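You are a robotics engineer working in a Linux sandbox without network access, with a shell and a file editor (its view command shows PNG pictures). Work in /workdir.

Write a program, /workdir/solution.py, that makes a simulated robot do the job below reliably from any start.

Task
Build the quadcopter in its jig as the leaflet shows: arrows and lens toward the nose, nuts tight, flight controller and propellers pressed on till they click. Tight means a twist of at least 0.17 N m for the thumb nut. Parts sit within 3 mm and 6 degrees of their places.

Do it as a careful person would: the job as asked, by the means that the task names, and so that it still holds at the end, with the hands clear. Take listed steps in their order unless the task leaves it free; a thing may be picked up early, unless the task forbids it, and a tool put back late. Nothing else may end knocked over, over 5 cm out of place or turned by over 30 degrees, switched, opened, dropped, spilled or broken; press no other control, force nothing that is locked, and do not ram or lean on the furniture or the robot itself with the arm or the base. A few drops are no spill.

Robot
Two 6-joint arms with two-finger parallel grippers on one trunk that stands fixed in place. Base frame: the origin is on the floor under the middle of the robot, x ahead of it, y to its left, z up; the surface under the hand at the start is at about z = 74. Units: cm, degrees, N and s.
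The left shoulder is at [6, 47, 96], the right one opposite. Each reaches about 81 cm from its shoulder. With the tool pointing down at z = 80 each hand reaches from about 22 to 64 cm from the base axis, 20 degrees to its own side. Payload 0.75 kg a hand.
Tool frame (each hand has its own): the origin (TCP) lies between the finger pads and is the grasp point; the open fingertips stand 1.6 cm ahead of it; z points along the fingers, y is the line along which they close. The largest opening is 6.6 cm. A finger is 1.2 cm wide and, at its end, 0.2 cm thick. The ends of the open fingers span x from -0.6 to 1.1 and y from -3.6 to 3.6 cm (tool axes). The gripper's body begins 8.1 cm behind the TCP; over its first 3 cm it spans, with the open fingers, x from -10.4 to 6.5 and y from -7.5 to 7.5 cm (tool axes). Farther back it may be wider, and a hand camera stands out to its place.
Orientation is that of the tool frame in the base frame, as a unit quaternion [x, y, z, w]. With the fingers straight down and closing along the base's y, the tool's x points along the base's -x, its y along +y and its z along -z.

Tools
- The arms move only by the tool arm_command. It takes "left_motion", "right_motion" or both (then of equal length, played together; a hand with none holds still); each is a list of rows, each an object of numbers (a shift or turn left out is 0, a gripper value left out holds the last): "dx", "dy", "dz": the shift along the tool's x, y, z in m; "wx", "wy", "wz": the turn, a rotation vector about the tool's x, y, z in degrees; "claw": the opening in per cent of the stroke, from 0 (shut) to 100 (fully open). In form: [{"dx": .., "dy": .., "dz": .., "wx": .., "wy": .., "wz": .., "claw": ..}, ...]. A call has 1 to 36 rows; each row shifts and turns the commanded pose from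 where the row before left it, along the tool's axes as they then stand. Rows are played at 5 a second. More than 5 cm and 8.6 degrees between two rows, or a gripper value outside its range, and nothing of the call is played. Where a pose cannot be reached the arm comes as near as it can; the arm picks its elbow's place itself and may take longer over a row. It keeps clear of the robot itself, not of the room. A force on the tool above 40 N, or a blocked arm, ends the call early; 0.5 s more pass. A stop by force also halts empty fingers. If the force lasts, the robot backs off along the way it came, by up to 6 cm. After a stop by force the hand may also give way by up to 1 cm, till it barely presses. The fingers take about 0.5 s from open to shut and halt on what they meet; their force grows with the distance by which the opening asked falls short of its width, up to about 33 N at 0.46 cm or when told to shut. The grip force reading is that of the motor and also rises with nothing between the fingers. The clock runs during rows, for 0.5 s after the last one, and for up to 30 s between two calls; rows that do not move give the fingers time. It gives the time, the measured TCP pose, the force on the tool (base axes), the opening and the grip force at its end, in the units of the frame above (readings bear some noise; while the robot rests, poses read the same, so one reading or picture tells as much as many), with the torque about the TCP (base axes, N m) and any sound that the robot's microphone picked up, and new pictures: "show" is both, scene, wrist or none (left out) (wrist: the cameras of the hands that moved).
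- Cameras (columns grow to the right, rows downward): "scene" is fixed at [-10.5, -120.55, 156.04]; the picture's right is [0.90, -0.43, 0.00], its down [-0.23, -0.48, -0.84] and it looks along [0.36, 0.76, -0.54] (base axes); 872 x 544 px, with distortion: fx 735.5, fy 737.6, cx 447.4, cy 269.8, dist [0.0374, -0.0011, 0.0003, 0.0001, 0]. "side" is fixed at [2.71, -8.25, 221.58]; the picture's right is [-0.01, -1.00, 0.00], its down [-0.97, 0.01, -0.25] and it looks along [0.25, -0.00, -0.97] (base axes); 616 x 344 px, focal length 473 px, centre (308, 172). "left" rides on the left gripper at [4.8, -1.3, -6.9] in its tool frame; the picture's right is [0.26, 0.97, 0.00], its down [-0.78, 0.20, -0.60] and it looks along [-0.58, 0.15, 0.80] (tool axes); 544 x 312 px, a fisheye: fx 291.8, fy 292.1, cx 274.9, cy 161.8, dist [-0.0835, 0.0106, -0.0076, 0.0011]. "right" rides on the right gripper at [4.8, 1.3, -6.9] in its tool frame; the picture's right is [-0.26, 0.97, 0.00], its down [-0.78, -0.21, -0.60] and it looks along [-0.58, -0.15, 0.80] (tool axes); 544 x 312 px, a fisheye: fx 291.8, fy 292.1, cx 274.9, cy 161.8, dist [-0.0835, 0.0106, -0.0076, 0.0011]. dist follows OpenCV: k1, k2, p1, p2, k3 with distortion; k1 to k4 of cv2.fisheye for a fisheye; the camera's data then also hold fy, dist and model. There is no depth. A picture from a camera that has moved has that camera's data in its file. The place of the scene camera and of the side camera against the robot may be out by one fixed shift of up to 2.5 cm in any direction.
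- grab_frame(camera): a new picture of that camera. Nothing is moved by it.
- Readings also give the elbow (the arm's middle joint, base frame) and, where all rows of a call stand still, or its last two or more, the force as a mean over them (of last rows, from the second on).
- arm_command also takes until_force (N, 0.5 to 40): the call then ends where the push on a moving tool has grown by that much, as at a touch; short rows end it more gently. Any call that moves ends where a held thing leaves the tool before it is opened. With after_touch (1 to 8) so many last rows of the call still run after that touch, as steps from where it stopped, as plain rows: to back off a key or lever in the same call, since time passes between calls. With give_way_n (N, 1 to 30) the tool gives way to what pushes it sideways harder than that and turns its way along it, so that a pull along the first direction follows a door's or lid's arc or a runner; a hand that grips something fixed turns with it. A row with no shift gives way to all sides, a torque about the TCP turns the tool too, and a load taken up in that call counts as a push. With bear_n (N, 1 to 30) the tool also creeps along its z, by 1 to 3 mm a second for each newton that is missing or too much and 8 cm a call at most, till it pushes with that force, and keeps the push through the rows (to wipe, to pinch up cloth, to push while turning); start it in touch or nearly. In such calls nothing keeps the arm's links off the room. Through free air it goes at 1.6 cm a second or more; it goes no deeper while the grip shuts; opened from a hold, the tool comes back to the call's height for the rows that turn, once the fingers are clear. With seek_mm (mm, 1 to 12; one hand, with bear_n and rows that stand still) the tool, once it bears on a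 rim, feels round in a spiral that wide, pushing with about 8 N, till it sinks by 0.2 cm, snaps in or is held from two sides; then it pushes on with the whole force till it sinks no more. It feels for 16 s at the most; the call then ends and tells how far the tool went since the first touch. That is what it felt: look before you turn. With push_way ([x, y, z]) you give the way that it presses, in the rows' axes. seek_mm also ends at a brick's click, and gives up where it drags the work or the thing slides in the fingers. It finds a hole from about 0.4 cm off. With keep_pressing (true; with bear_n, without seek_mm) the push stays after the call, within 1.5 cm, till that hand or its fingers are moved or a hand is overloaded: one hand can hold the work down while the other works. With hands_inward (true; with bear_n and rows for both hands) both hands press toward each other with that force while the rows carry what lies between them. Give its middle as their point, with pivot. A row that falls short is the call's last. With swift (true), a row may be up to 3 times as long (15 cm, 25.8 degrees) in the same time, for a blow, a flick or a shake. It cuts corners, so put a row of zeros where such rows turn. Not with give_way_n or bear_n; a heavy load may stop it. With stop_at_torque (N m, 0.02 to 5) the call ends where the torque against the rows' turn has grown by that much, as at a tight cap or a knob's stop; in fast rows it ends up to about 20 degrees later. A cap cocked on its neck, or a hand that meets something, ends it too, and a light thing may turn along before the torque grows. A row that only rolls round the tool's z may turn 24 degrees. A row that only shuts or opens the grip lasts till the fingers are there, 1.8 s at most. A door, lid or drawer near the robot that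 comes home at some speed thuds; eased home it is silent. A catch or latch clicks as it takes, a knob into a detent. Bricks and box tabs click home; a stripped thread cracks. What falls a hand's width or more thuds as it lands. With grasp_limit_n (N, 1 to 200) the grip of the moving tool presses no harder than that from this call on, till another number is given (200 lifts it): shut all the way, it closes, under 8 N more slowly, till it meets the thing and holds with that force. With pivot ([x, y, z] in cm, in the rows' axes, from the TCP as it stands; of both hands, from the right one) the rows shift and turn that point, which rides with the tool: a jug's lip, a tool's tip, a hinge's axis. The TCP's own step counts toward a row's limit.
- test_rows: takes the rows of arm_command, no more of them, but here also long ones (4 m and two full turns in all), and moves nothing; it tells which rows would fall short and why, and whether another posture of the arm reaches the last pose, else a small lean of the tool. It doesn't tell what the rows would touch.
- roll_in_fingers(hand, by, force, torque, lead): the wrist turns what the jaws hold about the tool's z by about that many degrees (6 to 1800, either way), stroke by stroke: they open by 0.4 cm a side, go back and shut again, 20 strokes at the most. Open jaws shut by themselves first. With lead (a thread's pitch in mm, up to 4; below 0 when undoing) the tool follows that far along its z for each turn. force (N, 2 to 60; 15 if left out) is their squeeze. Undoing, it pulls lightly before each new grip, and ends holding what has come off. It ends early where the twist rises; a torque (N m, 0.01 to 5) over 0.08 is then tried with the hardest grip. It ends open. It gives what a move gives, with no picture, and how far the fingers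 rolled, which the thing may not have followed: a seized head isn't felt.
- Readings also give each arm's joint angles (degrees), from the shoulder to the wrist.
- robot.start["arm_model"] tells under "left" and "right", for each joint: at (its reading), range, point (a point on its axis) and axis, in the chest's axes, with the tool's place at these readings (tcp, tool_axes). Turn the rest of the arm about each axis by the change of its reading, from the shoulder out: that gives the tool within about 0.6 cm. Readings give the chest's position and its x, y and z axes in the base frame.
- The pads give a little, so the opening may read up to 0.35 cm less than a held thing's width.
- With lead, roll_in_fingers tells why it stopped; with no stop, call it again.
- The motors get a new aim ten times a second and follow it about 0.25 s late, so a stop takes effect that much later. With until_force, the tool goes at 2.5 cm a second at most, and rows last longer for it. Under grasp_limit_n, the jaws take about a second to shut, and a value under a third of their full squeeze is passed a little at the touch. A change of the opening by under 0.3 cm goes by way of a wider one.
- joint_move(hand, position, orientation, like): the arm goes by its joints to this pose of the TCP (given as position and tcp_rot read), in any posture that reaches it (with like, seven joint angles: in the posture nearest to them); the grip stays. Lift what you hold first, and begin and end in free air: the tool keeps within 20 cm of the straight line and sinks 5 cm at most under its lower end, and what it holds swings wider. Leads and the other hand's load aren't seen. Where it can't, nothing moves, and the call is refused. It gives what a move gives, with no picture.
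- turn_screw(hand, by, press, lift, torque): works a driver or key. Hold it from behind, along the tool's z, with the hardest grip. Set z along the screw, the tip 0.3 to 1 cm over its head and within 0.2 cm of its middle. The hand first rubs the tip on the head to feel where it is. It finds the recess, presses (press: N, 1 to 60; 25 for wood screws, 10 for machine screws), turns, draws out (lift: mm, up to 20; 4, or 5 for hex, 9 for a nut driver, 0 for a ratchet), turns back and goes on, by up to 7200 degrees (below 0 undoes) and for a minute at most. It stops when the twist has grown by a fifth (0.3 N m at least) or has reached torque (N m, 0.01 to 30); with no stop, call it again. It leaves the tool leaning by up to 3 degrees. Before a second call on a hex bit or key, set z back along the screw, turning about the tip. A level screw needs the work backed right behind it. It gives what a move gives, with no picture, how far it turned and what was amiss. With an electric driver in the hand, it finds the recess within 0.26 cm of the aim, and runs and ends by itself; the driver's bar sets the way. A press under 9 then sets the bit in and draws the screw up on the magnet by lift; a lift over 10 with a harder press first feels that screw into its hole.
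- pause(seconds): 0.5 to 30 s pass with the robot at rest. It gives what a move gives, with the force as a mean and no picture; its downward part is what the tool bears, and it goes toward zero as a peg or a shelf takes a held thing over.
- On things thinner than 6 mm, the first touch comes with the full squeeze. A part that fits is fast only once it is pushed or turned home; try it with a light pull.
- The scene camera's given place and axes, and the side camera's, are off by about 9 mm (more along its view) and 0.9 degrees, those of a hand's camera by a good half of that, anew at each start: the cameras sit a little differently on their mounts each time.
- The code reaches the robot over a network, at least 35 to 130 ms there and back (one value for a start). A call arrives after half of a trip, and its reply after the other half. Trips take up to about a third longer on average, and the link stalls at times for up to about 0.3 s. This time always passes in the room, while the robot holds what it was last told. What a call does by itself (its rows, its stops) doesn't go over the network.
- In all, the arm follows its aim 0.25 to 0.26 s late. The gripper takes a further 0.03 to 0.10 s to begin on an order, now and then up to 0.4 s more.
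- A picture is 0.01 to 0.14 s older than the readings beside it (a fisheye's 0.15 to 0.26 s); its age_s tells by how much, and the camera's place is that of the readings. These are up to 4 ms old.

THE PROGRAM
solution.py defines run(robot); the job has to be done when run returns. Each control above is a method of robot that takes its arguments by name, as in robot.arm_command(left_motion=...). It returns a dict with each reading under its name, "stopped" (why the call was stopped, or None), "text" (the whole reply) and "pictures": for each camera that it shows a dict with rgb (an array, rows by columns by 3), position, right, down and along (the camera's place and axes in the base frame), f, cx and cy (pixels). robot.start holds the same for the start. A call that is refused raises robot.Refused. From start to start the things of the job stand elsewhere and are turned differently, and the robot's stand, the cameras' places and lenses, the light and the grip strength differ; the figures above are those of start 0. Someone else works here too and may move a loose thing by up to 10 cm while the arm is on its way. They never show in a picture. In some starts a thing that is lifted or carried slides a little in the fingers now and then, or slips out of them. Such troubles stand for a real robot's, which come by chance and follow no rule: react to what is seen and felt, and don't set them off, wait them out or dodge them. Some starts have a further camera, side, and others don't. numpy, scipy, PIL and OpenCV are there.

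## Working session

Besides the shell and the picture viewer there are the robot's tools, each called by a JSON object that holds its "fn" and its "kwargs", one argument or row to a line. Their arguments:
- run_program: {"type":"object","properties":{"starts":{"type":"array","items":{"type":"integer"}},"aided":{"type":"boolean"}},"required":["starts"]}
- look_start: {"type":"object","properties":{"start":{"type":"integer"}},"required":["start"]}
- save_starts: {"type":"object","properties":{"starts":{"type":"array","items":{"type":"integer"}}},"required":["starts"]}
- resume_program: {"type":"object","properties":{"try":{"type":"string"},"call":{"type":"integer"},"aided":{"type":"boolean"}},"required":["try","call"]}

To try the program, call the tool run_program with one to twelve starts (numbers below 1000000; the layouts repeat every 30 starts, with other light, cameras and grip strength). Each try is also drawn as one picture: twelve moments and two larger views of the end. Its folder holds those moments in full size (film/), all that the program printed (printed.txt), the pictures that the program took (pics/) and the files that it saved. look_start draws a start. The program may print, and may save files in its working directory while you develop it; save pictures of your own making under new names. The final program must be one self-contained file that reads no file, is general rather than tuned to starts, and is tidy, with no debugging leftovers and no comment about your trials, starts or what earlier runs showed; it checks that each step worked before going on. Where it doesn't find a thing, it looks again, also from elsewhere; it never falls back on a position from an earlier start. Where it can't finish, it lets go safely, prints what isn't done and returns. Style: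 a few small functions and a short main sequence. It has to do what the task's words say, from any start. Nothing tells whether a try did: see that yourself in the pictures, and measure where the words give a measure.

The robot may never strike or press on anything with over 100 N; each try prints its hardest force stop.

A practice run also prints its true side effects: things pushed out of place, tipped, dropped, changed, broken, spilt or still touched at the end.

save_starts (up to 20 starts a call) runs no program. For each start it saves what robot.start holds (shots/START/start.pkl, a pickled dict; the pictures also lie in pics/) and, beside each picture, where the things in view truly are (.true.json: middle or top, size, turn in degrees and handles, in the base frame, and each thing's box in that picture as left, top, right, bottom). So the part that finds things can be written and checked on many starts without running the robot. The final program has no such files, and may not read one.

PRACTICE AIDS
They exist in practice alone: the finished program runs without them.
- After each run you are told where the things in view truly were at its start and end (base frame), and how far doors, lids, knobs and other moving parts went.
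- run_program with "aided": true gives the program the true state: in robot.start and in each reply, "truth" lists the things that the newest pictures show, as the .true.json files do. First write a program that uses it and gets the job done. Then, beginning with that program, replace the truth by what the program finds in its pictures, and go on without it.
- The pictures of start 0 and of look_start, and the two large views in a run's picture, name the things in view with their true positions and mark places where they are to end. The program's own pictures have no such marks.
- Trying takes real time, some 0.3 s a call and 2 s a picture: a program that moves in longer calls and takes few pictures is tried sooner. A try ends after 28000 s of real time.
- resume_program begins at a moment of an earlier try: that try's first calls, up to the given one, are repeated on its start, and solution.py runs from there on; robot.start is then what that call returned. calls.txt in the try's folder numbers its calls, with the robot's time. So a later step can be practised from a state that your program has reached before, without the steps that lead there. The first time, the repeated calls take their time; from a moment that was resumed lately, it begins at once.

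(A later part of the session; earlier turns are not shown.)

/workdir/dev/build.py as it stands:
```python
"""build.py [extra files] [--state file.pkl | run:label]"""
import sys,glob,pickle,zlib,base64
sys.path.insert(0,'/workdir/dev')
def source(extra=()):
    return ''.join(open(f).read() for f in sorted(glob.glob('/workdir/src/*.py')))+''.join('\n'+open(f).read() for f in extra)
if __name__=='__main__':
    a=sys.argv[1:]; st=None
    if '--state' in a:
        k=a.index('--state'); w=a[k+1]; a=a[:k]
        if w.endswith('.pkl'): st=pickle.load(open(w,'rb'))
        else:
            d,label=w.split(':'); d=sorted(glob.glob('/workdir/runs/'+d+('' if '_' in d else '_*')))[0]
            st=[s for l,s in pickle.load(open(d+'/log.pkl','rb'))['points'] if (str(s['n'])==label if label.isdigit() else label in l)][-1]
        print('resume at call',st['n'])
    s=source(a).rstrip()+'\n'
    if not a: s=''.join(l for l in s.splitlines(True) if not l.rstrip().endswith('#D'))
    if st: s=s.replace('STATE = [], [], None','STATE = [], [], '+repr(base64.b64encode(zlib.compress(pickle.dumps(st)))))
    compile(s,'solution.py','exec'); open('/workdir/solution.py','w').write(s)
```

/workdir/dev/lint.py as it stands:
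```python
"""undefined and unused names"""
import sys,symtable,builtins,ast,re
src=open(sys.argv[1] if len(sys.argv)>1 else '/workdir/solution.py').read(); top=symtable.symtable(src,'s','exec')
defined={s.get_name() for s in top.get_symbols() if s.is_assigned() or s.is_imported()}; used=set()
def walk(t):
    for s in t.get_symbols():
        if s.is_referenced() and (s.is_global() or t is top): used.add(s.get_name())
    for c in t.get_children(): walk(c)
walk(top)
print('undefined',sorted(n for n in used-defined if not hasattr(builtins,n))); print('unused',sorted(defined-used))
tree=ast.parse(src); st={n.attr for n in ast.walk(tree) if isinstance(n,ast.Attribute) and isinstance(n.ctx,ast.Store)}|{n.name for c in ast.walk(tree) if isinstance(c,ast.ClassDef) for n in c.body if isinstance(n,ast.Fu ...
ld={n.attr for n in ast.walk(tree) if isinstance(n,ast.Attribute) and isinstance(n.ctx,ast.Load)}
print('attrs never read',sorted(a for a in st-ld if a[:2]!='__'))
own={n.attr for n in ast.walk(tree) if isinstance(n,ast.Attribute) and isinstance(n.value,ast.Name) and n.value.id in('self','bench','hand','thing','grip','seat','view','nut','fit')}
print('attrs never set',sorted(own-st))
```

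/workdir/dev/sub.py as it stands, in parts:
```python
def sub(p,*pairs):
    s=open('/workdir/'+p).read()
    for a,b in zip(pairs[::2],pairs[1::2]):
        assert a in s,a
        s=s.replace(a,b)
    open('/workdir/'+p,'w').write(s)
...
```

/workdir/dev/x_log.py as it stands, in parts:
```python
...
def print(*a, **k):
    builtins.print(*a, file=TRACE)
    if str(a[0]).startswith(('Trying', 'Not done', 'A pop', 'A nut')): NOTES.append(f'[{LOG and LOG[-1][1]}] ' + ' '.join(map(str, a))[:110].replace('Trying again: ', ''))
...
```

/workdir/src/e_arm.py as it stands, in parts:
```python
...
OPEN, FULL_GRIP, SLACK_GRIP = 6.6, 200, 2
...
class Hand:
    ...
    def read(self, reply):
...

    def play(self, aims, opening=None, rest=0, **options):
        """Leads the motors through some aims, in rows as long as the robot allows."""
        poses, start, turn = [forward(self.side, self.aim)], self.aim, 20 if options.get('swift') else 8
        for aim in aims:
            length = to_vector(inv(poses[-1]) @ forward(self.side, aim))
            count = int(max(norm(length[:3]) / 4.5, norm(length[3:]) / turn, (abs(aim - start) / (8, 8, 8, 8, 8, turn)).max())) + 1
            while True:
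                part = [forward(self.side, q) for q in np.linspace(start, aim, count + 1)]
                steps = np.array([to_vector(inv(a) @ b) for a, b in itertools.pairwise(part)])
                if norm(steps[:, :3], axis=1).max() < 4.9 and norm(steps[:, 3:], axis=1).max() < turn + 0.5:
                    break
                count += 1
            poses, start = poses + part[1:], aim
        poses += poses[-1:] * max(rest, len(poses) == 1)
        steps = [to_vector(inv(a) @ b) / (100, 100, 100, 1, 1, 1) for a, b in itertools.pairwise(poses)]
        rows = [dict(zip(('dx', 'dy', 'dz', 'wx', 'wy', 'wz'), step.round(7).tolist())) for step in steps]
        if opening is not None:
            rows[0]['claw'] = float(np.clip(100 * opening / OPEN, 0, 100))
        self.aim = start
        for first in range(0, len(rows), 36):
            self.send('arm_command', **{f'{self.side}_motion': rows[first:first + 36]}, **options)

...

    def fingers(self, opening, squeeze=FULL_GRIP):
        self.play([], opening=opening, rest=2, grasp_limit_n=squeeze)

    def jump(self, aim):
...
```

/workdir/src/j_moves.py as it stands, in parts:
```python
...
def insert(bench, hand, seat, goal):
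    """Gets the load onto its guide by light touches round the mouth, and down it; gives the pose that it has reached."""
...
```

```bash
cd /workdir; python3 - <<'E'
import sys; sys.path.insert(0,'/workdir/dev')
from sub import *
sub('src/e_arm.py','''    def fingers(self, opening, squeeze=FULL_GRIP):
        self.play([], opening=opening, rest=2, grasp_limit_n=squeeze)
''','''    def fingers(self, opening, squeeze=FULL_GRIP):
        self.play([], opening=opening, squeeze=squeeze, rest=2)
''','def play(self, aims, opening=None, rest=0, **options):','def play(self, aims, opening=None, squeeze=FULL_GRIP, rest=0, **options):',
'''            rows[0]['claw'] = float(np.clip(100 * opening / OPEN, 0, 100))
''','''            rows[0]['claw'], options['grasp_limit_n'] = float(np.clip(100 * opening / OPEN, 0, 100)), squeeze
''')
E
python3 dev/build.py && python3 dev/lint.py; python3 dev/build.py dev/x_log.py dev/x_job.py
```

```text
undefined []
unused ['run']
attrs never read []
attrs never set []
```

{"fn": "run_program", "kwargs": {
  "starts": [131,146,154,165]
}}

```text
start 131: the program ran to its end; ended at 2239 s after 1815 calls; force stops 0; side effects: none; picture: runs/034_start131/film.png
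truly, at the start (base frame, cm): orange motor arm middle [51.6, 19.0, 75.8], turned -82.0 degrees; silver motor arm middle [30.4, 23.3, 76.3], turned 57.0 degrees; orange motor arm middle [46.4, 42.2, 75.8], turned -138.0 degrees; silver motor arm middle [31.7, 36.1, 75.8], turned -11.0 degrees; power board middle [34.8, -22.6, 74.8], turned 127.0 degrees; nose camera middle [31.1, -2.3, 75.4], turned 3.0 degrees; red spacer middle [27.2, -8.5, 75.3], turned 165.0 degrees; red spacer middle [58.1, -30.0, 75.3], turned 92.0 degrees; red spacer middle [65.2, -18.6, 75.3], turned -11.0 degrees; red spacer middle [38.8, -31.6, 75.3], turned -67.0 degrees; top plate middle [33.0, -45.9, 74.7], turned -134.0 degrees; orange propeller middle [58.4, 29.8, 74.9], turned -179.0 degrees; white propeller middle [53.4, -23.6, 74.9], turned 0.0 degrees; orange propeller middle [46.8, -28.7, 74.9], turned -159.0 degrees; white propeller middle [35.5, 11.3, 74.9], turned 85.0 degrees; flight controller middle [60.4, -40.2, 74.6], turned 159.0 degrees
truly, at the end (base frame, cm): orange motor arm middle [40.6, 2.4, 77.1], turned 135.0 degrees; silver motor arm middle [40.5, -8.3, 77.1], turned -136.0 degrees; orange motor arm middle [51.4, -8.4, 77.1], turned -46.0 degrees; silver motor arm middle [51.4, 2.4, 77.1], turned 45.0 degrees; power board middle [46.9, -3.0, 77.4], turned -90.0 degrees; nose camera middle [40.3, -2.9, 77.5], turned -91.0 degrees; red spacer middle [43.4, -5.6, 78.1], turned 161.0 degrees; red spacer middle [48.6, -5.6, 78.1], turned -90.0 degrees; red spacer middle [48.6, -0.5, 78.1], turned 1.0 degrees; red spacer middle [43.4, -0.4, 78.1], turned -161.0 degrees; top plate middle [46.0, -3.0, 80.1], turned 89.0 degrees; orange propeller middle [37.0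, 5.9, 79.5], turned 136.0 degrees; white propeller middle [36.9, -11.9, 79.5], turned -136.0 degrees; orange propeller middle [54.9, -12.0, 79.5], turned 134.0 degrees; white propeller middle [55.0, 5.9, 79.5], turned -135.0 degrees; flight controller middle [46.0, -3.0, 78.4], turned -90.0 degrees
[258] a silver arm is not where it was put; [1815] Not done: 0 | filled 20 cpu 190 rss 349

start 146: the program ran to its end; ended at 2459 s after 1865 calls; force stops 0; side effects: none; picture: runs/034_start146/film.png
truly, at the start (base frame, cm): orange motor arm middle [32.4, 19.9, 75.8], turned 96.0 degrees; silver motor arm middle [36.9, 35.1, 76.3], turned -94.0 degrees; orange motor arm middle [44.2, 23.4, 76.2], turned 95.0 degrees; silver motor arm middle [48.5, 38.4, 76.3], turned 90.0 degrees; power board middle [29.5, -0.4, 74.8], turned 110.0 degrees; nose camera middle [40.9, -12.5, 75.4], turned 148.0 degrees; red spacer middle [52.2, -16.0, 75.3], turned -176.0 degrees; red spacer middle [59.3, -25.3, 75.3], turned 118.0 degrees; red spacer middle [35.8, -21.1, 75.3], turned -7.0 degrees; red spacer middle [30.6, -11.6, 75.3], turned -138.0 degrees; top plate middle [29.9, -29.5, 74.7], turned 26.0 degrees; orange propeller middle [54.5, 26.4, 74.9], turned 72.0 degrees; white propeller middle [52.3, -4.8, 75.0], turned 177.0 degrees; orange propeller middle [66.9, -19.6, 74.9], turned -18.0 degrees; white propeller middle [57.8, 50.8, 74.9], turned -59.0 degrees; flight controller middle [54.6, -32.6, 74.6], turned -27.0 degrees
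truly, at the end (base frame, cm): orange motor arm middle [40.6, 17.3, 77.1], turned 136.0 degrees; silver motor arm middle [40.5, 6.7, 77.1], turned -136.0 degrees; orange motor arm middle [51.5, 6.7, 77.1], turned -44.0 degrees; silver motor arm middle [51.5, 17.3, 77.1], turned 45.0 degrees; power board middle [47.0, 12.0, 77.4], turned -90.0 degrees; nose camera middle [40.3, 12.0, 77.5], turned -90.0 degrees; red spacer middle [48.6, 9.4, 78.1], turned -12.0 degrees; red spacer middle [43.5, 14.6, 78.1], turned 112.0 degrees; red spacer middle [43.5, 9.5, 78.1], turned 67.0 degrees; red spacer middle [48.7, 14.6, 78.1], turned -38.0 degrees; top plate middle [46.1, 12.0, 80.1], turned 180.0 degrees; orange propeller middle [36.9, 20.8, 79.5], turned -43.0 degrees; white propeller middle [36.9, 3.2, 79.5], turned 43.0 degrees; orange propeller middle [55.1, 3.2, 79.5], turned 136.0 degrees; white propeller middle [55.1, 20.9, 79.5], turned -135.0 degrees; flight controller middle [46.1, 12.0, 78.4], turned -90.0 degrees
[309] a orange arm slipped out; [310] stopped (left hand): the held thing left the tool; the commanded pose is now the measured one; [867] the nut does not go on; [878] a nut is not where it was put; [1800] a orange propeller is not where it was put; [1865] Not done: 0 | filled 20 cpu 210 rss 353

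start 154: the program ran to its end; ended at 2053 s after 1586 calls; force stops 0; side effects: none; picture: runs/034_start154/film.png
truly, at the start (base frame, cm): orange motor arm middle [64.7, 43.5, 75.8], turned -4.0 degrees; silver motor arm middle [56.0, 15.8, 76.2], turned 100.0 degrees; orange motor arm middle [47.7, 22.0, 76.2], turned 78.0 degrees; silver motor arm middle [30.9, 41.9, 75.8], turned -113.0 degrees; power board middle [32.6, -8.1, 74.8], turned 8.0 degrees; nose camera middle [53.3, -8.6, 75.4], turned -150.0 degrees; red spacer middle [56.9, -14.0, 75.3], turned -179.0 degrees; red spacer middle [31.1, -33.9, 75.3], turned -14.0 degrees; red spacer middle [54.6, -43.4, 75.3], turned 107.0 degrees; red spacer middle [56.4, -39.1, 75.3], turned -42.0 degrees; top plate middle [36.8, -24.9, 74.7], turned 155.0 degrees; orange propeller middle [30.5, 17.4, 74.9], turned 29.0 degrees; white propeller middle [68.3, -28.0, 74.9], turned 170.0 degrees; orange propeller middle [56.6, -22.3, 74.9], turned 40.0 degrees; white propeller middle [51.1, 39.4, 74.9], turned -171.0 degrees; flight controller middle [28.8, 0.8, 74.6], turned 113.0 degrees
truly, at the end (base frame, cm): orange motor arm middle [51.4, 1.7, 77.1], turned -45.0 degrees; silver motor arm middle [51.4, 12.5, 77.1], turned 46.0 degrees; orange motor arm middle [40.6, 12.4, 77.1], turned 136.0 degrees; silver motor arm middle [40.6, 1.7, 77.1], turned -135.0 degrees; power board middle [46.9, 7.0, 77.4], turned -90.0 degrees; nose camera middle [40.3, 7.1, 77.5], turned -90.0 degrees; red spacer middle [43.4, 4.4, 78.1], turned -134.0 degrees; red spacer middle [48.6, 4.4, 78.1], turned -123.0 degrees; red spacer middle [48.6, 9.6, 78.1], turned 123.0 degrees; red spacer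 middle [43.4, 9.7, 78.1], turned -86.0 degrees; top plate middle [46.0, 7.1, 80.1], turned 90.0 degrees; orange propeller middle [37.0, 15.9, 79.5], turned -44.0 degrees; white propeller middle [37.0, -1.9, 79.5], turned 44.0 degrees; orange propeller middle [55.0, -1.9, 79.5], turned 136.0 degrees; white propeller middle [54.9, 16.1, 79.5], turned 46.0 degrees; flight controller middle [46.0, 7.0, 78.4], turned -90.0 degrees
[1586] Not done: 0 | filled 20 cpu 208 rss 349

start 165: the program ran to its end; ended at 2024 s after 1612 calls; force stops 0; side effects: none; picture: runs/034_start165/film.png
truly, at the start (base frame, cm): orange motor arm middle [33.7, 25.7, 76.2], turned 117.0 degrees; silver motor arm middle [40.4, 41.7, 76.3], turned 93.0 degrees; orange motor arm middle [46.1, 56.2, 75.8], turned -34.0 degrees; silver motor arm middle [50.5, 43.0, 75.8], turned 149.0 degrees; power board middle [33.9, -6.5, 74.8], turned -101.0 degrees; nose camera middle [29.0, 9.0, 75.4], turned 53.0 degrees; red spacer middle [49.9, -32.1, 75.3], turned -74.0 degrees; red spacer middle [56.2, -11.5, 75.3], turned -90.0 degrees; red spacer middle [43.7, -3.9, 75.3], turned -37.0 degrees; red spacer middle [32.4, -19.2, 75.3], turned 47.0 degrees; top plate middle [64.9, -26.7, 74.7], turned -132.0 degrees; orange propeller middle [50.8, 29.9, 75.0], turned 47.0 degrees; white propeller middle [33.6, -27.6, 74.9], turned -60.0 degrees; orange propeller middle [44.9, -20.0, 74.9], turned -88.0 degrees; white propeller middle [66.3, 46.7, 74.9], turned 57.0 degrees; flight controller middle [55.8, -2.0, 74.6], turned -51.0 degrees
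truly, at the end (base frame, cm): orange motor arm middle [40.6, 22.3, 77.1], turned 136.0 degrees; silver motor arm middle [40.6, 11.6, 77.1], turned -135.0 degrees; orange motor arm middle [51.5, 11.7, 77.1], turned -45.0 degrees; silver motor arm middle [51.3, 22.5, 77.1], turned 46.0 degrees; power board middle [47.0, 17.0, 77.4], turned -90.0 degrees; nose camera middle [40.3, 16.9, 77.5], turned -90.0 degrees; red spacer middle [43.5, 19.6, 78.1], turned -70.0 degrees; red spacer middle [48.6, 14.5, 78.1], turned -4.0 degrees; red spacer middle [48.6, 19.7, 78.1], turned 51.0 degrees; red spacer middle [43.4, 14.4, 78.1], turned 47.0 degrees; top plate middle [46.1, 17.1, 80.1], turned -180.0 degrees; orange propeller middle [36.9, 25.8, 79.5], turned -44.0 degrees; white propeller middle [37.0, 8.1, 79.5], turned -136.0 degrees; orange propeller middle [55.1, 8.1, 79.5], turned -45.0 degrees; white propeller middle [54.8, 26.1, 79.5], turned -134.0 degrees; flight controller middle [46.1, 17.0, 78.4], turned -90.0 degrees
[668] a top plate is not under the fingers; [1612] Not done: 0 | filled 20 cpu 219 rss 352
```

```bash
cd /workdir; grep -B16 -A2 "MISHAP" runs/034_start131/trace.txt | cut -c1-170; echo ======; grep -B14 -A2 -E "MISHAP a (nut|orange prop)" runs/034_start146/trace.txt | cut -c1-170; echo =====; grep -B6 -A3 "MISHAP" runs/034_start165/trace.txt | cut -c1-170; grep -h -E "slack" runs/034*/trace.txt | head -8; grep -h -E "nudge|off by" runs/034*/trace.txt | tr -s ' ' | cut -c1-40 | tr '\n' ';'
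```

```text
    lower -4.60 [ 0.2 -0.6  3.4] [-3.1, 3.6, 5.0]
   attempt 0 offset [ 0.2 -0.5] depth 4.26
    jig 0.84 577 [ 0.04 -0.07  0.06  0.33 -0.18  0.05]
   check orange arm 0.71 [ 0.04 -0.03 -0.03  0.01  0.1  -0.11]
[237] t=351 ready 2
  relay silver arm [28.5 36.4] 5.6 left 7 [30.  14.  74.3  2.7 -6.4 44.9]
    see silver arm 0.66 [ 0.12 -0.05 -0.13  0.2   1.52  0.36]
    see silver arm 0.57 [-0.06 -0.03  0.24 -0.15 -0.64  0.21]
    miss [ 1.2 -0.6  0.8]
    see silver arm 0.61 [-0.02  0.06  0.05  0.01  0.07 -0.26]
    opening 2.64 held [-0.16  0.11  0.06  0.03  0.4  -0.36]
    load [0.5, 0.67] 0 [-0.01  0.03 -0.01 -0.3   0.15  0.19]
    load [0.64, 0.66] 0 [ 0. -0.  0.  0. -0. -0.]
    lower 0.20 [4.5 1.4 9.7] [-2.9, 5.1, 22.6]
    see silver arm 0.19 [ 0. -0.  0.  0.  0.  0.]
Trying again: a silver arm is not where it was put
[258] t=377 MISHAP a silver arm is not where it was put
   found [('rail', 0.45, [40.1, 19.2, 74.6], 0)] missing []
   found [('silver arm', 0.48, [32.8, 16.7, 76.0], 9)] missing []
======
    lower -0.37 [1.1 1.5 7.7] [-1.0, -2.0, 10.3]
   attempt 28 offset [-0.9 -1.5] depth -0.4
    lower -0.37 [-0.5  0.   7.4] [-3.9, -4.1, 10.2]
   attempt 29 offset [1.2 0.8] depth -0.37
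    lower -0.37 [ 1.9  3.3 10. ] [1.0, 2.8, 7.8]
   attempt 30 offset [-2.   0.5] depth -0.63
    lower -0.37 [3.2 2.3 9.8] [1.6, 3.3, 8.5]
   attempt 31 offset [ 0.6 -1.5] depth -0.61
Trying again: the nut does not go on
[867] t=1124 MISHAP the nut does not go on
    load [0.06, 0.24, 0.35] 0 [-0.05 -0.01 -0.01  0.    0.1  -0.  ]
    lower 0.20 [0.8 1.4 4.4] [-5.4, -8.7, 6.3]
    see nut 0.0 [-0.  0.  0. -0.  0.  0.]
Trying again: a nut is not where it was put
[878] t=1137 MISHAP a nut is not where it was put
   found [('nut', 0.34, [44.0, -4.0, 74.9], 1)] missing []
[898] t=1166 ready 12
--
  relay orange propeller [ 67.6 -19.8] 18.4 right 28 [ 36.  -4.  74.   0.   0. 165.]
    see orange propeller 0.87 [ 0.03 -0.02  0.02 -0.36 -0.54  0.02]
    see orange propeller 0.83 [ 0.01 -0.    0.    0.32 -0.47 -0.04]
    miss [-0.5  0.  -0.2]
    see orange propeller 0.77 [-0.03  0.02 -0.04 -0.47  0.18 -0.02]
    opening 1.48 held [ 0.02 -0.02  0.03 -0.67  0.21  0.06]
    load [0.0, 0.01, 0.02] 0 [-0.1  -0.01 -0.07  0.02 -0.29  0.03]
    load [0.0, 0.0, 0.0] 0 [-0. -0. -0.  0. -0.  0.]
    lower 0.20 [-0.3 -0.6 -1.3] [-5.7, -5.4, 2.2]
    lower -0.15 [ 0.3  0.2 -0.3] [-3.1, -2.4, 2.3]
    lower -0.40 [-0.2  0.1  1.7] [-6.1, -5.6, 4.8]
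    lower -0.65 [-0.   0.2  4.1] [-4.9, -5.3, 8.4]
    see orange propeller 0.14 [ 0. -0.  0. -0. -0.  0.]
Trying again: a orange propeller is not where it was put
[1800] t=2367 MISHAP a orange propeller is not where it was put
   found [('orange propeller', 0.57, [36.0, -3.9, 74.8], 1)] missing []
[1823] t=2399 ready 19
=====
   check spacer 0.67 [-0.07  0.06  0.03 -0.16  0.04 -0.05]
[661] t=819 ready 11
  relay top plate [ 64.6 -26.6] 4.9 right 13 [36. -4. 74.  0.  0. 60.]
    see top plate 0.94 [-0.01 -0.17  0.11 -0.08 -0.12 -0.07]
    see top plate 0.0 [-0.  0.  0. -0. -0.  0.]
Trying again: a top plate is not under the fingers
[668] t=832 MISHAP a top plate is not under the fingers
   found [('top plate', 0.62, [57.8, -20.0, 74.6], 0)] missing []
[689] t=855 ready 11
  relay top plate [ 57.8 -20. ] 3.4 right 0 [36. -4. 74.  0.  0. 60.]
    slack 79.44 3.6 [3.1, 3.6, 8.2] 2.7
    slack 80.14 1.58 [-1.3, -2.9, 4.2] 3.3
    slack 80.34 1.58 [-1.6, 3.4, 4.8] 3.4
    slack 80.55 1.58 [-8.9, -6.7, 4.7] 3.0
    slack 80.79 1.58 [0.2, -1.0, 4.2] 4.3
    slack 79.47 3.57 [-4.4, 3.2, 7.8] 4.3
    slack 80.4 1.57 [-6.6, 4.5, 6.7] 3.9
    slack 80.39 1.59 [-4.0, 6.4, 4.3] 3.2
 motor is off by 0.25; nudge -1.6 [4.6, -7.8, -7.0]; nudge -1.4 [7.4, -12.3, -6.4]; nudge -1.4 [4.3, -11.1, -6.2]; nudge -1.4 [4.9, -11.5, -6.7]; motor is off by 0.12; nudge -1.5 [-3.0, 2.9, -5.1]; nudge -1.4 [4.2, -8.4, -6.7]; nudge -1.4 [2.7, -7.9, -7.1]; nudge -1.4 [3.2, -9.1, -6.0]; motor is off by 0.13; nudge -1.5 [-4.3, 6.2, 0.3]; nudge -1.5 [3.3, -9.3, -5.9]; nudge -1.5 [3.7, -8.8, -6.3]; nudge -1.5 [4.6, -10.5, -6.9]; motor is off by 0.13; nudge -0.8 [5.5, -8.7, -6.6]; nudge -0.7 [4.4, -7.5, -5.9]; nudge -0.7 [6.9, -11.6, -5.2]; nudge -0.7 [1.6, -5.0, -8.8]; motor is off by -0.05; motor is off by 0.01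; motor is off by -0.1; motor is off by -0.09; motor is off by 0.16; nudge -2.0 [-7.2, 5.7, -6.6]; nudge -2.1 [1.7, -0.9, -6.8]; nudge -2.1 [-2.0, 2.9, -6.6]; nudge -2.1 [13.3, -8.2, -6.0]; motor is off by 0.18; nudge -1.9 [7.4, -7.1, 0.2]; nudge -1.6 [-8.2, 8.5, 3.3]; nudge -1.4 [5.8, -2.9, 1.5]; nudge -1.4 [11.3, -6.3, 1.0]; motor is off by 0.16; nudge -1.3 [-4.4, 3.1, 0.6]; nudge -1.1 [13.6, -10.1, -4.1]; nudge -1.1 [8.2, -6.2, -4.3]; nudge -1.1 [9.9, -8.1, -5.8]; motor is off by 0.16; nudge -1.6 [-3.9, 2.9, 2.4]; nudge -1.4 [5.0, -3.5, -3.6]; nudge -1.4 [9.2, -6.9, -5.0]; nudge -1.4 [14.4, -9.2, -3.7]; motor is off by -0.26; nudge 1.0 [-6.0, 10.2, 1.5]; nudge 0.8 [-8.1, 11.8, 2.0]; nudge 0.7 [-4.9, 7.3, -0.4]; nudge 0.4 [-10.8, 14.0, 4.0]; motor is off by -0.1; motor is off by 0.39; nudge -2.0 [6.1, -6.8, -5.5]; nudge -1.7 [5.2, -7.1, -6.8]; nudge -1.7 [1.8, -5.9, -7.1]; nudge -1.7 [-0.3, -4.8, -3.0]; motor is off by 0.23; nudge -2.4 [5.2, -6.9, -5.9]; nudge -2.3 [2.0, -6.0, -5.8]; nudge -2.3 [-3.2, -2.2, -8.7]; nudge -2.2 [-1.4, -5.4, -6.5]; motor is off by 0.23; nudge -2.0 [1.7, -4.5, -6.0]; nudge -1.8 [3.0, -5.0, -1.2]; nudge -1.7 [0.7, -5.0, -1.7]; nudge -1.7 [-5.2, -0.8, 1.1]; motor is off by 0.23; nudge -2.3 [3.7, -5.6, -6.7]; nudge -2.3 [3.3, -5.9, -7.4]; nudge -2.2 [2.3, -6.7, -5.8]; nudge -2.3 [-1.9, -4.0, -7.7]; motor is off by 0.06; motor is off by 0.04; motor is off by -0.13; nudge 0.1 [-5.9, 11.7, 1.7]; motor is off by -0.09; motor is off by 0.02; motor is off by 0.13; nudge -1.2 [-10.5, 4.2, 1.6]; nudge -0.9 [-11.4, 5.3, 3.3]; nudge -0.7 [-13.9, 6.0, 4.3]; nudge -0.3 [-15.4, 6.2, 4.7]; motor is off by 0.08; motor is off by -0.03; motor is off by 0.07; motor is off by -0.17; nudge 0.8 [-5.9, 7.9, 2.1]; nudge 0.4 [-7.1, 10.0, 2.5]; motor is off by -0.03;
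```

```bash
cd /workdir; head -2 runs/034_start131/trace.txt | cut -c1-200; grep -n -A60 "mount nut" runs/034_start146/trace.txt | grep -v -E "lower|attempt" | head -34 | cut -c1-150; cat dev/show.py | head -20; cat /tmp/yaw.py
```

```text
   found [('rack', 0.62, [49.4, -31.2, 74.2], 0), ('leaflet', 0.55, [77.6, -8.1, 87.2], 0)] missing ['rail']
   found [('flight controller', 0.74, [60.1, -40.9, 74.6], 0), ('white propeller', 0.64, [53.5, -24.3, 74.9], 2), ('top plate', 0.61, [32.5, -46.4, 74.7], 0), ('power board', 0.6, [34.6, -23.1, 74.6],
446:  mount nut [ 42.2 -21.6] 5.0 right 29 [-2.6 -2.6  5.7  0.   0.  60. ]
447-    see nut 0.84 [-0.06  0.02  0.04  0.01 -0.04 -0.  ]
448-    see nut 0.52 [-0.02 -0.03  0.06  0.2   0.   -0.  ]
449-    miss [-0.5 -0.3 -0.5]
450-    see nut 0.64 [-0.01  0.04 -0.01  0.39  0.05 -0.02]
451-    opening 2.06 held [ 0.02  0.05  0.05  0.47 -0.05  0.03]
452-    load [0.36, 0.3, 0.31] 0 [-0.01 -0.    0.01 -0.02 -0.01  0.  ]
453-[759] t=1024 picked nut
454-    load [0.1, 0.2, 0.02] 0 [ 0.02  0.02  0.03  0.04 -0.04  0.02]
455-    jig 0.84 521 [-0.03 -0.05 -0.02 -0.23 -0.09 -0.05]
457-    load [0.09, 0.17, 0.01] 0 [ 0. -0.  0. -0. -0. -0.]
458-    jig 0.8 519 [-0.02 -0.03 -0.03 -0.23 -0.11 -0.03]
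460-    load [0.08, 0.15, 0.01] 0 [ 0. -0.  0. -0. -0. -0.]
461-    jig 0.81 520 [-0.01 -0.01 -0.03 -0.2  -0.12 -0.06]
463-   mouth lies deeper by -0.44
480-    load [0.03, 0.04, 0.03] 0 [ 0.  0.  0.  0. -0.  0.]
481-    jig 0.82 506 [ 0.01 -0.02 -0.04 -0.02 -0.06 -0.08]
483-    load [0.05, 0.07, 0.0] 0 [ 0.  0.  0.  0. -0.  0.]
484-    jig 0.82 526 [ 0.   -0.04 -0.04 -0.06 -0.09 -0.07]
486-    load [0.13, 0.19, 0.01] 0 [ 0.  0.  0.  0. -0.  0.]
487-    jig 0.81 519 [-0.01 -0.03 -0.05 -0.05 -0.06 -0.06]
489-   mouth lies deeper by -0.43
506-    load [0.19, 0.23, 0.23] 0 [ 0.  0.  0.  0. -0.  0.]
--
567:  mount nut [44.  -3.9] 3.9 left 19 [2.6 2.6 5.7 0.  0.  0. ]
568-    see nut 0.64 [-0.04  0.08  0.04 -0.08  0.01  0.  ]
569-    see nut 0.92 [ 0.03 -0.01 -0.09  0.16  0.14  0.01]
570-    miss [0.8 0.1 1.1]
571-    see nut 0.8 [-0.02  0.02 -0.04  0.3   0.41 -0.01]
572-    opening 2.09 held [-0.07  0.04 -0.11  0.44  0.52 -0.03]
573-    load [0.58, 0.88] 0 [ 0.08  0.02 -0.14 -0.08 -0.7  -0.04]
574-[909] t=1182 picked nut
575-    load [0.4, 0.48, 0.47] 0 [-0.  0. -0. -0.  0. -0.]
576-    jig 0.74 470 [ 0.02 -0.01  0.02  0.08 -0.14  0.08]
"""show.py run first_call last_call [cols] [scale] [-p plain] [-c crop]"""
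import sys; sys.path.insert(0,'/workdir/dev')
from runlib import *
a=[x for x in sys.argv[1:] if x[0]!='-']; r=Run(a[0]); lo,hi=int(a[1]),int(a[2]); cols=int(a[3]) if len(a)>3 else 3; sc=float(a[4]) if len(a)>4 else 1.15
ims=[];lab=[]
for i,e in enumerate(r.meta):
    if not lo<=e[1]<=hi: continue
    im=cv2.resize(np.clip(cv2.imread(r.files[i])*np.float32(e[3]['gain']*np.ones(3))[::-1],0,255).astype(np.uint8),None,fx=sc,fy=sc,interpolation=cv2.INTER_CUBIC); l=f'{e[1]}{e[2][0]}'
    fits=[f[3] for f in r.log if f[0]=='fit' and f[1]==e[1]][-3:]
    for f in fits if '-p' not in sys.argv else []:
        l+=f" {f['score']:.2f}"
        for p,g in zip(f['pixels'],f['good']): cv2.circle(im,tuple(np.rint(((p+.5)*sc-.5)*16).astype(int).tolist()),11,(0,255,0) if g else (255,0,255),-1,cv2.LINE_AA,4)
    im=im[::-1,::-1]
    if '-c' in sys.argv: im=im[int(20*sc):int(290*sc),int(135*sc):int(405*sc)]
    ims.append(im.copy()); lab.append(l)
mont(ims,cols,labels=lab)
import sys; sys.path.insert(0,'/workdir/dev')
from runlib import *
import builtins
for name in sys.argv[1:]:
    r=Run(name); pts=[(p[1]['n'],i,p[0]) for i,p in enumerate(r.points)]
    out={k:{} for k in range(4)}; cache={}
    for i,e in enumerate(r.meta):
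        n=e[1]; prev=[p for p in pts if p[0]<=n]
        if not prev: continue
        k=prev[-1][1]
        if k not in cache: cache[k]=r.bench(k)
        b=cache[k]
        if len(b.filled)<1 or (len(b.filled)>=12 and len(b.filled)<16 and i%2): continue
        v=r.view(i); built=[t for t in b.things if t.mounted and t.kind not in('arm','propeller')]; f=None
        for a,seat in enumerate(STEPS[0]):
            if seat not in b.filled: continue
            t=b.filled[seat]; m=move(t.T,[[MOTOR,0,2],[MOTOR,1.5,0],[MOTOR,-1.5,0]])
            if not v.sees(v.pixels(m)).all() or norm(m[0]-v.T[:3,3])>24: continue
            f=f or Fit(v,[t.body for t in built],b.jig.T,(.15,.15,.1,.2,.2,.3),b.bodies(*built),8)
            if f.score<.45: break
            T=f.T@inv(b.jig.T)@t.T; g=Fit(v,[(t.model,T)],T,PLAY['arm'],b.bodies(t),14,2.)
            if g.score>.45: out[a].setdefault(len(b.filled),[]).append(move(inv(T)@g.T,(MOTOR,0,2))[1]/MOTOR*57.3)
    builtins.print(name)
    for a in out: builtins.print('  ',CORNERS[a],' '.join(f'{k}:{x[0]:.1f}'+(f'>{x[-1]:.1f}' if len(x)>1 else '') for k,x in out[a].items()))
```

```bash
cd /workdir; python3 dev/show.py 034_start146 748 770 3 1.15; cp /tmp/a.png /tmp/a1.png;  python3 dev/show.py 034_start146 1778 1800 3 1.15; cp /tmp/a.png /tmp/a2.png
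```

```text
(no output)
```

View /tmp/a1.png

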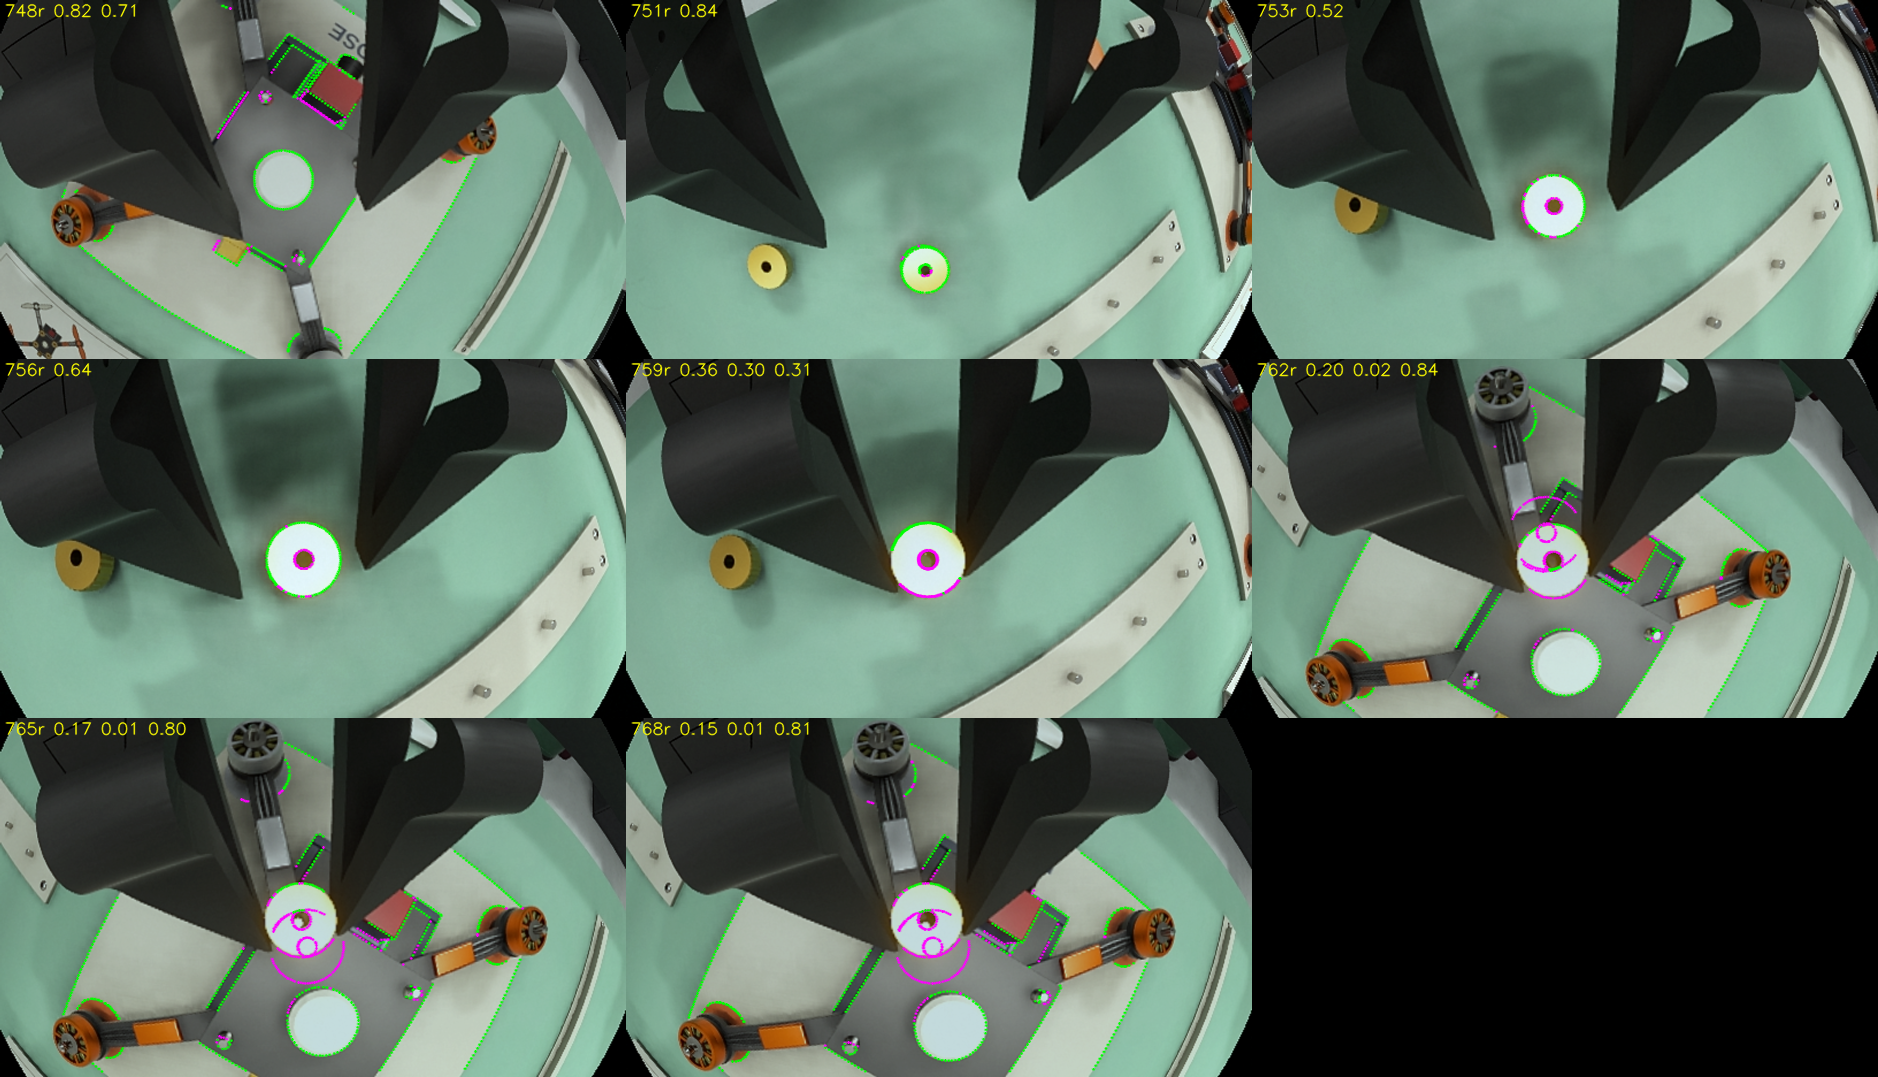

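View /tmp/a2.png

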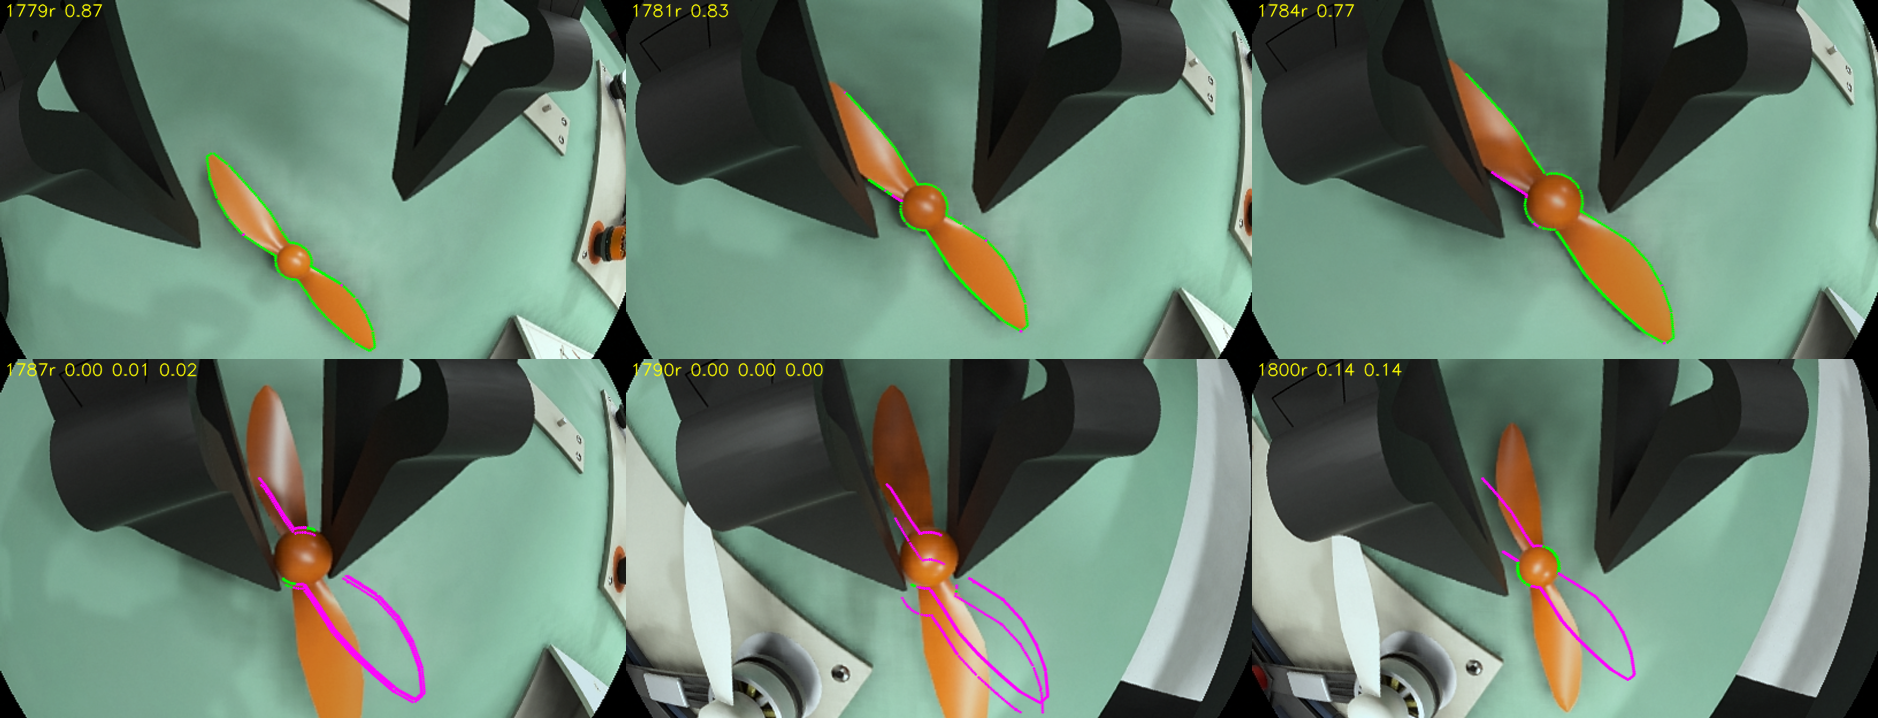

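```bash
cd /workdir; (timeout 560 python3 /tmp/yaw.py 034_start131 034_start146 033_start128 > /tmp/y1.txt 2>&1 &) ; timeout 560 python3 /tmp/yaw.py 034_start154 034_start165 033_start131 > /tmp/y2.txt 2>&1; sleep 20; cat /tmp/y1.txt /tmp/y2.txt
```

```text
034_start131
   (1, 1) 8:0.2>0.2 9:0.3 14:0.2>0.8 16:0.5>0.1
   (1, -1) 2:-0.3 14:0.1 16:-0.2>-0.7 19:-0.5
   (-1, 1) 2:-0.1 3:0.2>-0.3 4:-0.2 6:-0.3 10:-0.0>-0.0 11:0.0 14:0.9 15:1.5>1.3 18:0.4 19:0.8>1.0
   (-1, -1) 6:-0.2>-0.3 7:-0.1>-0.3 15:-0.1 16:-0.6 17:-0.3
034_start146
   (1, 1) 1:0.3>0.5 2:0.4 16:-0.5>-0.6 17:-0.9
   (1, -1) 2:0.2>0.2 3:0.3 4:0.1 7:0.1>0.1 8:0.1>0.0 9:0.3 12:0.3>1.1 13:1.4>1.4 14:1.6 16:1.2>1.0
   (-1, 1) 6:0.4>0.3 7:0.4 8:0.7>0.6 9:0.5 12:0.5>1.4 13:1.0>1.9 14:1.7>1.7 16:1.5 19:1.3
   (-1, -1) 3:-0.1>0.0 5:-0.2>-0.3 6:-0.2>-0.2 7:-0.1 9:0.0>-0.3 10:-0.2>-0.2 12:-0.8>-0.7 14:-0.7>-1.0 15:-1.2 16:-1.7>-0.6 18:-1.7 19:-1.5>-2.5
033_start128
   (1, 1) 1:0.6>0.6 2:0.4 3:-0.6>0.6 4:0.6 9:0.6>0.3 10:0.4 14:0.7>1.0 15:0.6 16:1.5>1.1 19:1.9
   (1, -1) 4:-0.1 7:-0.0>-0.0 8:-0.0 9:-0.2>-0.3 10:-0.2>0.1 11:0.1 13:-0.1>0.3 14:-0.6 15:-0.5>-0.5 19:0.6 20:0.5
   (-1, 1) 3:-0.3>-1.7 5:-1.6 7:-1.8>-1.9 8:-1.9>-1.7 9:-1.8 13:-1.1>-0.7 14:-1.4>-1.4 15:-1.1>-1.3 16:-0.2 18:-0.1
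   (-1, -1) 7:-0.5>-0.6 13:-0.8 16:-0.8>-0.3 17:-0.2>-0.4 19:-0.6
034_start154
   (1, 1) 1:0.1>0.3 3:0.4>0.4 4:0.4 9:0.4 10:0.3 11:0.3 12:0.3 15:0.6>0.4 16:0.3>0.4 17:1.0
   (1, -1) 7:0.0>0.0 8:0.1 10:-0.0>0.0 11:-0.0 12:-0.0 13:-0.4>0.3 15:0.3>0.0 16:0.1
   (-1, 1) 2:-0.1>-0.1 6:-0.4>-0.4 7:-0.3>-0.2 8:-0.2>-0.2 9:-0.1 13:0.1 14:0.6>0.6 19:0.4
   (-1, -1) 5:-0.6 15:-0.7 16:-0.8>-0.5 18:-0.1 19:-0.7>-0.6 20:-0.4
034_start165
   (1, 1) 1:0.4>0.6 2:0.6>0.4 14:0.9>1.0 15:1.0 16:0.8>0.5 17:1.3 18:1.2
   (1, -1) 2:-0.1 3:-0.0>0.0 4:-0.0 7:-0.1>-0.1 8:-0.1 12:-0.3 16:-0.2
   (-1, 1) 6:0.7 10:1.0>0.9 11:1.0 13:0.6 15:1.3>1.0 16:0.8 17:1.1
   (-1, -1) 5:-0.2>-0.3 6:-0.1>0.1 7:-0.2 8:-0.3>-0.4 9:-0.4>-0.1 10:-0.3>-0.2 12:-0.3>-0.2 13:-0.6>-0.4 14:-0.2>-0.1 15:-0.0>-0.1 16:-1.1>-0.3 19:-0.1>-0.1 20:-0.4
033_start131
   (1, 1) 8:0.2>0.2 9:0.2 14:0.5>1.3 16:0.8
   (1, -1) 2:-0.4>-0.4 14:-0.1 15:-0.3>-0.3 16:-0.3>-0.0 19:0.2>0.2
   (-1, 1) 3:-0.0>0.1 4:0.1 6:-0.0 9:0.2>0.2 10:0.2>-0.1 12:0.3>0.3 14:0.6 15:1.1>1.1 18:0.8 19:1.4>1.4
   (-1, -1) 6:-0.5>-0.4 7:-0.4>-0.8 12:-0.8 15:-0.7 16:-1.0>-0.1 17:-0.0
```

```bash
cd /workdir; for r in 034_start131 034_start146 033_start128 034_start154 034_start165 033_start131; do echo $r $(grep "mount nut" runs/$r/trace.txt | sed -E 's/.*(left|right) [0-9]+ \[ *([-0-9.]+) +([-0-9.]+).*/(\2,\3)/' | tr '\n' ' ') $(grep strokes runs/$r/trace.txt | tr -s ' ' | tr '\n' ';'); done; python3 - <<'E'
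import re,glob
import numpy as np
T=[]
for f in sorted(glob.glob('/workdir/runs/03[0-4]*/trace.txt')):
    s=open(f).read()
    for m in re.finditer(r'strokes (\w+) (\d+) (\d+)\n(.*?)check nut',s,re.S):
        n=len(re.findall('stroke z',m.group(4)))
        if 'MISHAP' not in m.group(4): T.append((n*int(m.group(3))/360,int(m.group(3)),n))
T=np.array(T); print(len(T),np.percentile(T[:,0],[0,5,25,50,75,95,100]).round(2),np.percentile(T[:,1],[0,5,25,50,75,95,100]))
E
grep -A75 "strokes" runs/034_start165/trace.txt | grep -E "stroke" | head -30 | cut -c1-120
```

```text
034_start131 (-2.6,-2.6) (2.6,-2.6) (-2.6,2.6) (2.6,2.6) strokes right 0 270; strokes right 7 150; strokes right 7 135; strokes right 19 90;
034_start146 (-2.6,-2.6) (2.6,2.6) (-2.6,-2.6) (2.6,-2.6) (-2.6,2.6) strokes left 0 270; strokes left 0 270; strokes left 0 270; strokes left 0 270;
033_start128 (-2.6,-2.6) (-2.6,-2.6) (-2.6,-2.6) (2.6,-2.6) (-2.6,2.6) (2.6,2.6) strokes left 0 270; strokes left 13 135; strokes left 0 270; strokes left 0 270;
034_start154 (-2.6,-2.6) (2.6,-2.6) (2.6,2.6) (-2.6,2.6) strokes left 0 270; strokes left 7 135; strokes left 0 270; strokes left 0 270;
034_start165 (2.6,2.6) (2.6,-2.6) (-2.6,2.6) (-2.6,-2.6) strokes left 0 270; strokes left 0 270; strokes left 0 270; strokes left 0 270;
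033_start131 (-2.6,-2.6) (-2.6,-2.6) (2.6,-2.6) (-2.6,2.6) (2.6,2.6) strokes right 0 270; strokes right 7 150; strokes right 7 135; strokes right 19 90;
71 [5.83 6.   6.   6.25 6.58 7.5  9.38] [ 75.  90. 135. 270. 270. 270. 270.]
   strokes left 0 270
    stroke z 0.47 [0.07 0.03 0.09 0.1  0.07 0.06] 2.09
    stroke z 0.45 [0.11 0.08 0.1  0.11 0.06 0.05] 2.09
    stroke z 0.39 [0.08 0.07 0.06 0.1  0.1  0.08] 2.09
    stroke z 0.33 [0.09 0.03 0.06 0.05 0.07 0.12] 2.09
    stroke z 0.28 [0.07 0.07 0.05 0.09 0.06 0.1 ] 2.09
    stroke z 0.24 [0.08 0.11 0.1  0.06 0.1  0.08] 2.09
    stroke z 0.17 [0.07 0.06 0.09 0.08 0.12 0.15] 2.09
    stroke z 0.12 [0.25 0.23 0.32] 2.09
   strokes left 0 270
    stroke z 0.51 [0.1  0.05 0.1  0.12 0.05 0.08] 2.09
    stroke z 0.47 [0.06 0.07 0.06 0.08 0.06 0.15] 2.09
    stroke z 0.42 [0.12 0.05 0.11 0.07 0.11 0.1 ] 2.05
    stroke z 0.39 [0.04 0.09 0.09 0.03 0.05 0.06] 2.05
    stroke z 0.35 [0.04 0.09 0.08 0.06 0.09 0.14] 2.05
    stroke z 0.27 [0.08 0.09 0.15 0.12 0.04 0.06] 2.05
    stroke z 0.23 [0.09 0.05 0.07 0.06 0.06 0.05] 2.05
    stroke z 0.17 [0.14 0.4  0.26] 2.09
   strokes left 0 270
    stroke z 0.49 [0.08 0.08 0.12 0.09 0.12 0.12] 2.09
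    stroke z 0.44 [0.07 0.11 0.09 0.04 0.07 0.11] 2.09
    stroke z 0.40 [0.08 0.06 0.04 0.1  0.13 0.07] 2.09
    stroke z 0.36 [0.05 0.09 0.08 0.1  0.12 0.12] 2.05
    stroke z 0.32 [0.06 0.11 0.06 0.09 0.1  0.06] 2.05
    stroke z 0.24 [0.1  0.1  0.13 0.1  0.12 0.05] 2.05
    stroke z 0.17 [0.04 0.11 0.08 0.1  0.14 0.11] 2.05
    stroke z 0.13 [0.31 0.27] 2.05
   strokes left 0 270
    stroke z 0.48 [0.12 0.07 0.12 0.12 0.08 0.12] 2.05
    stroke z 0.47 [0.07 0.08 0.07 0.1  0.1  0.11] 2.05
```

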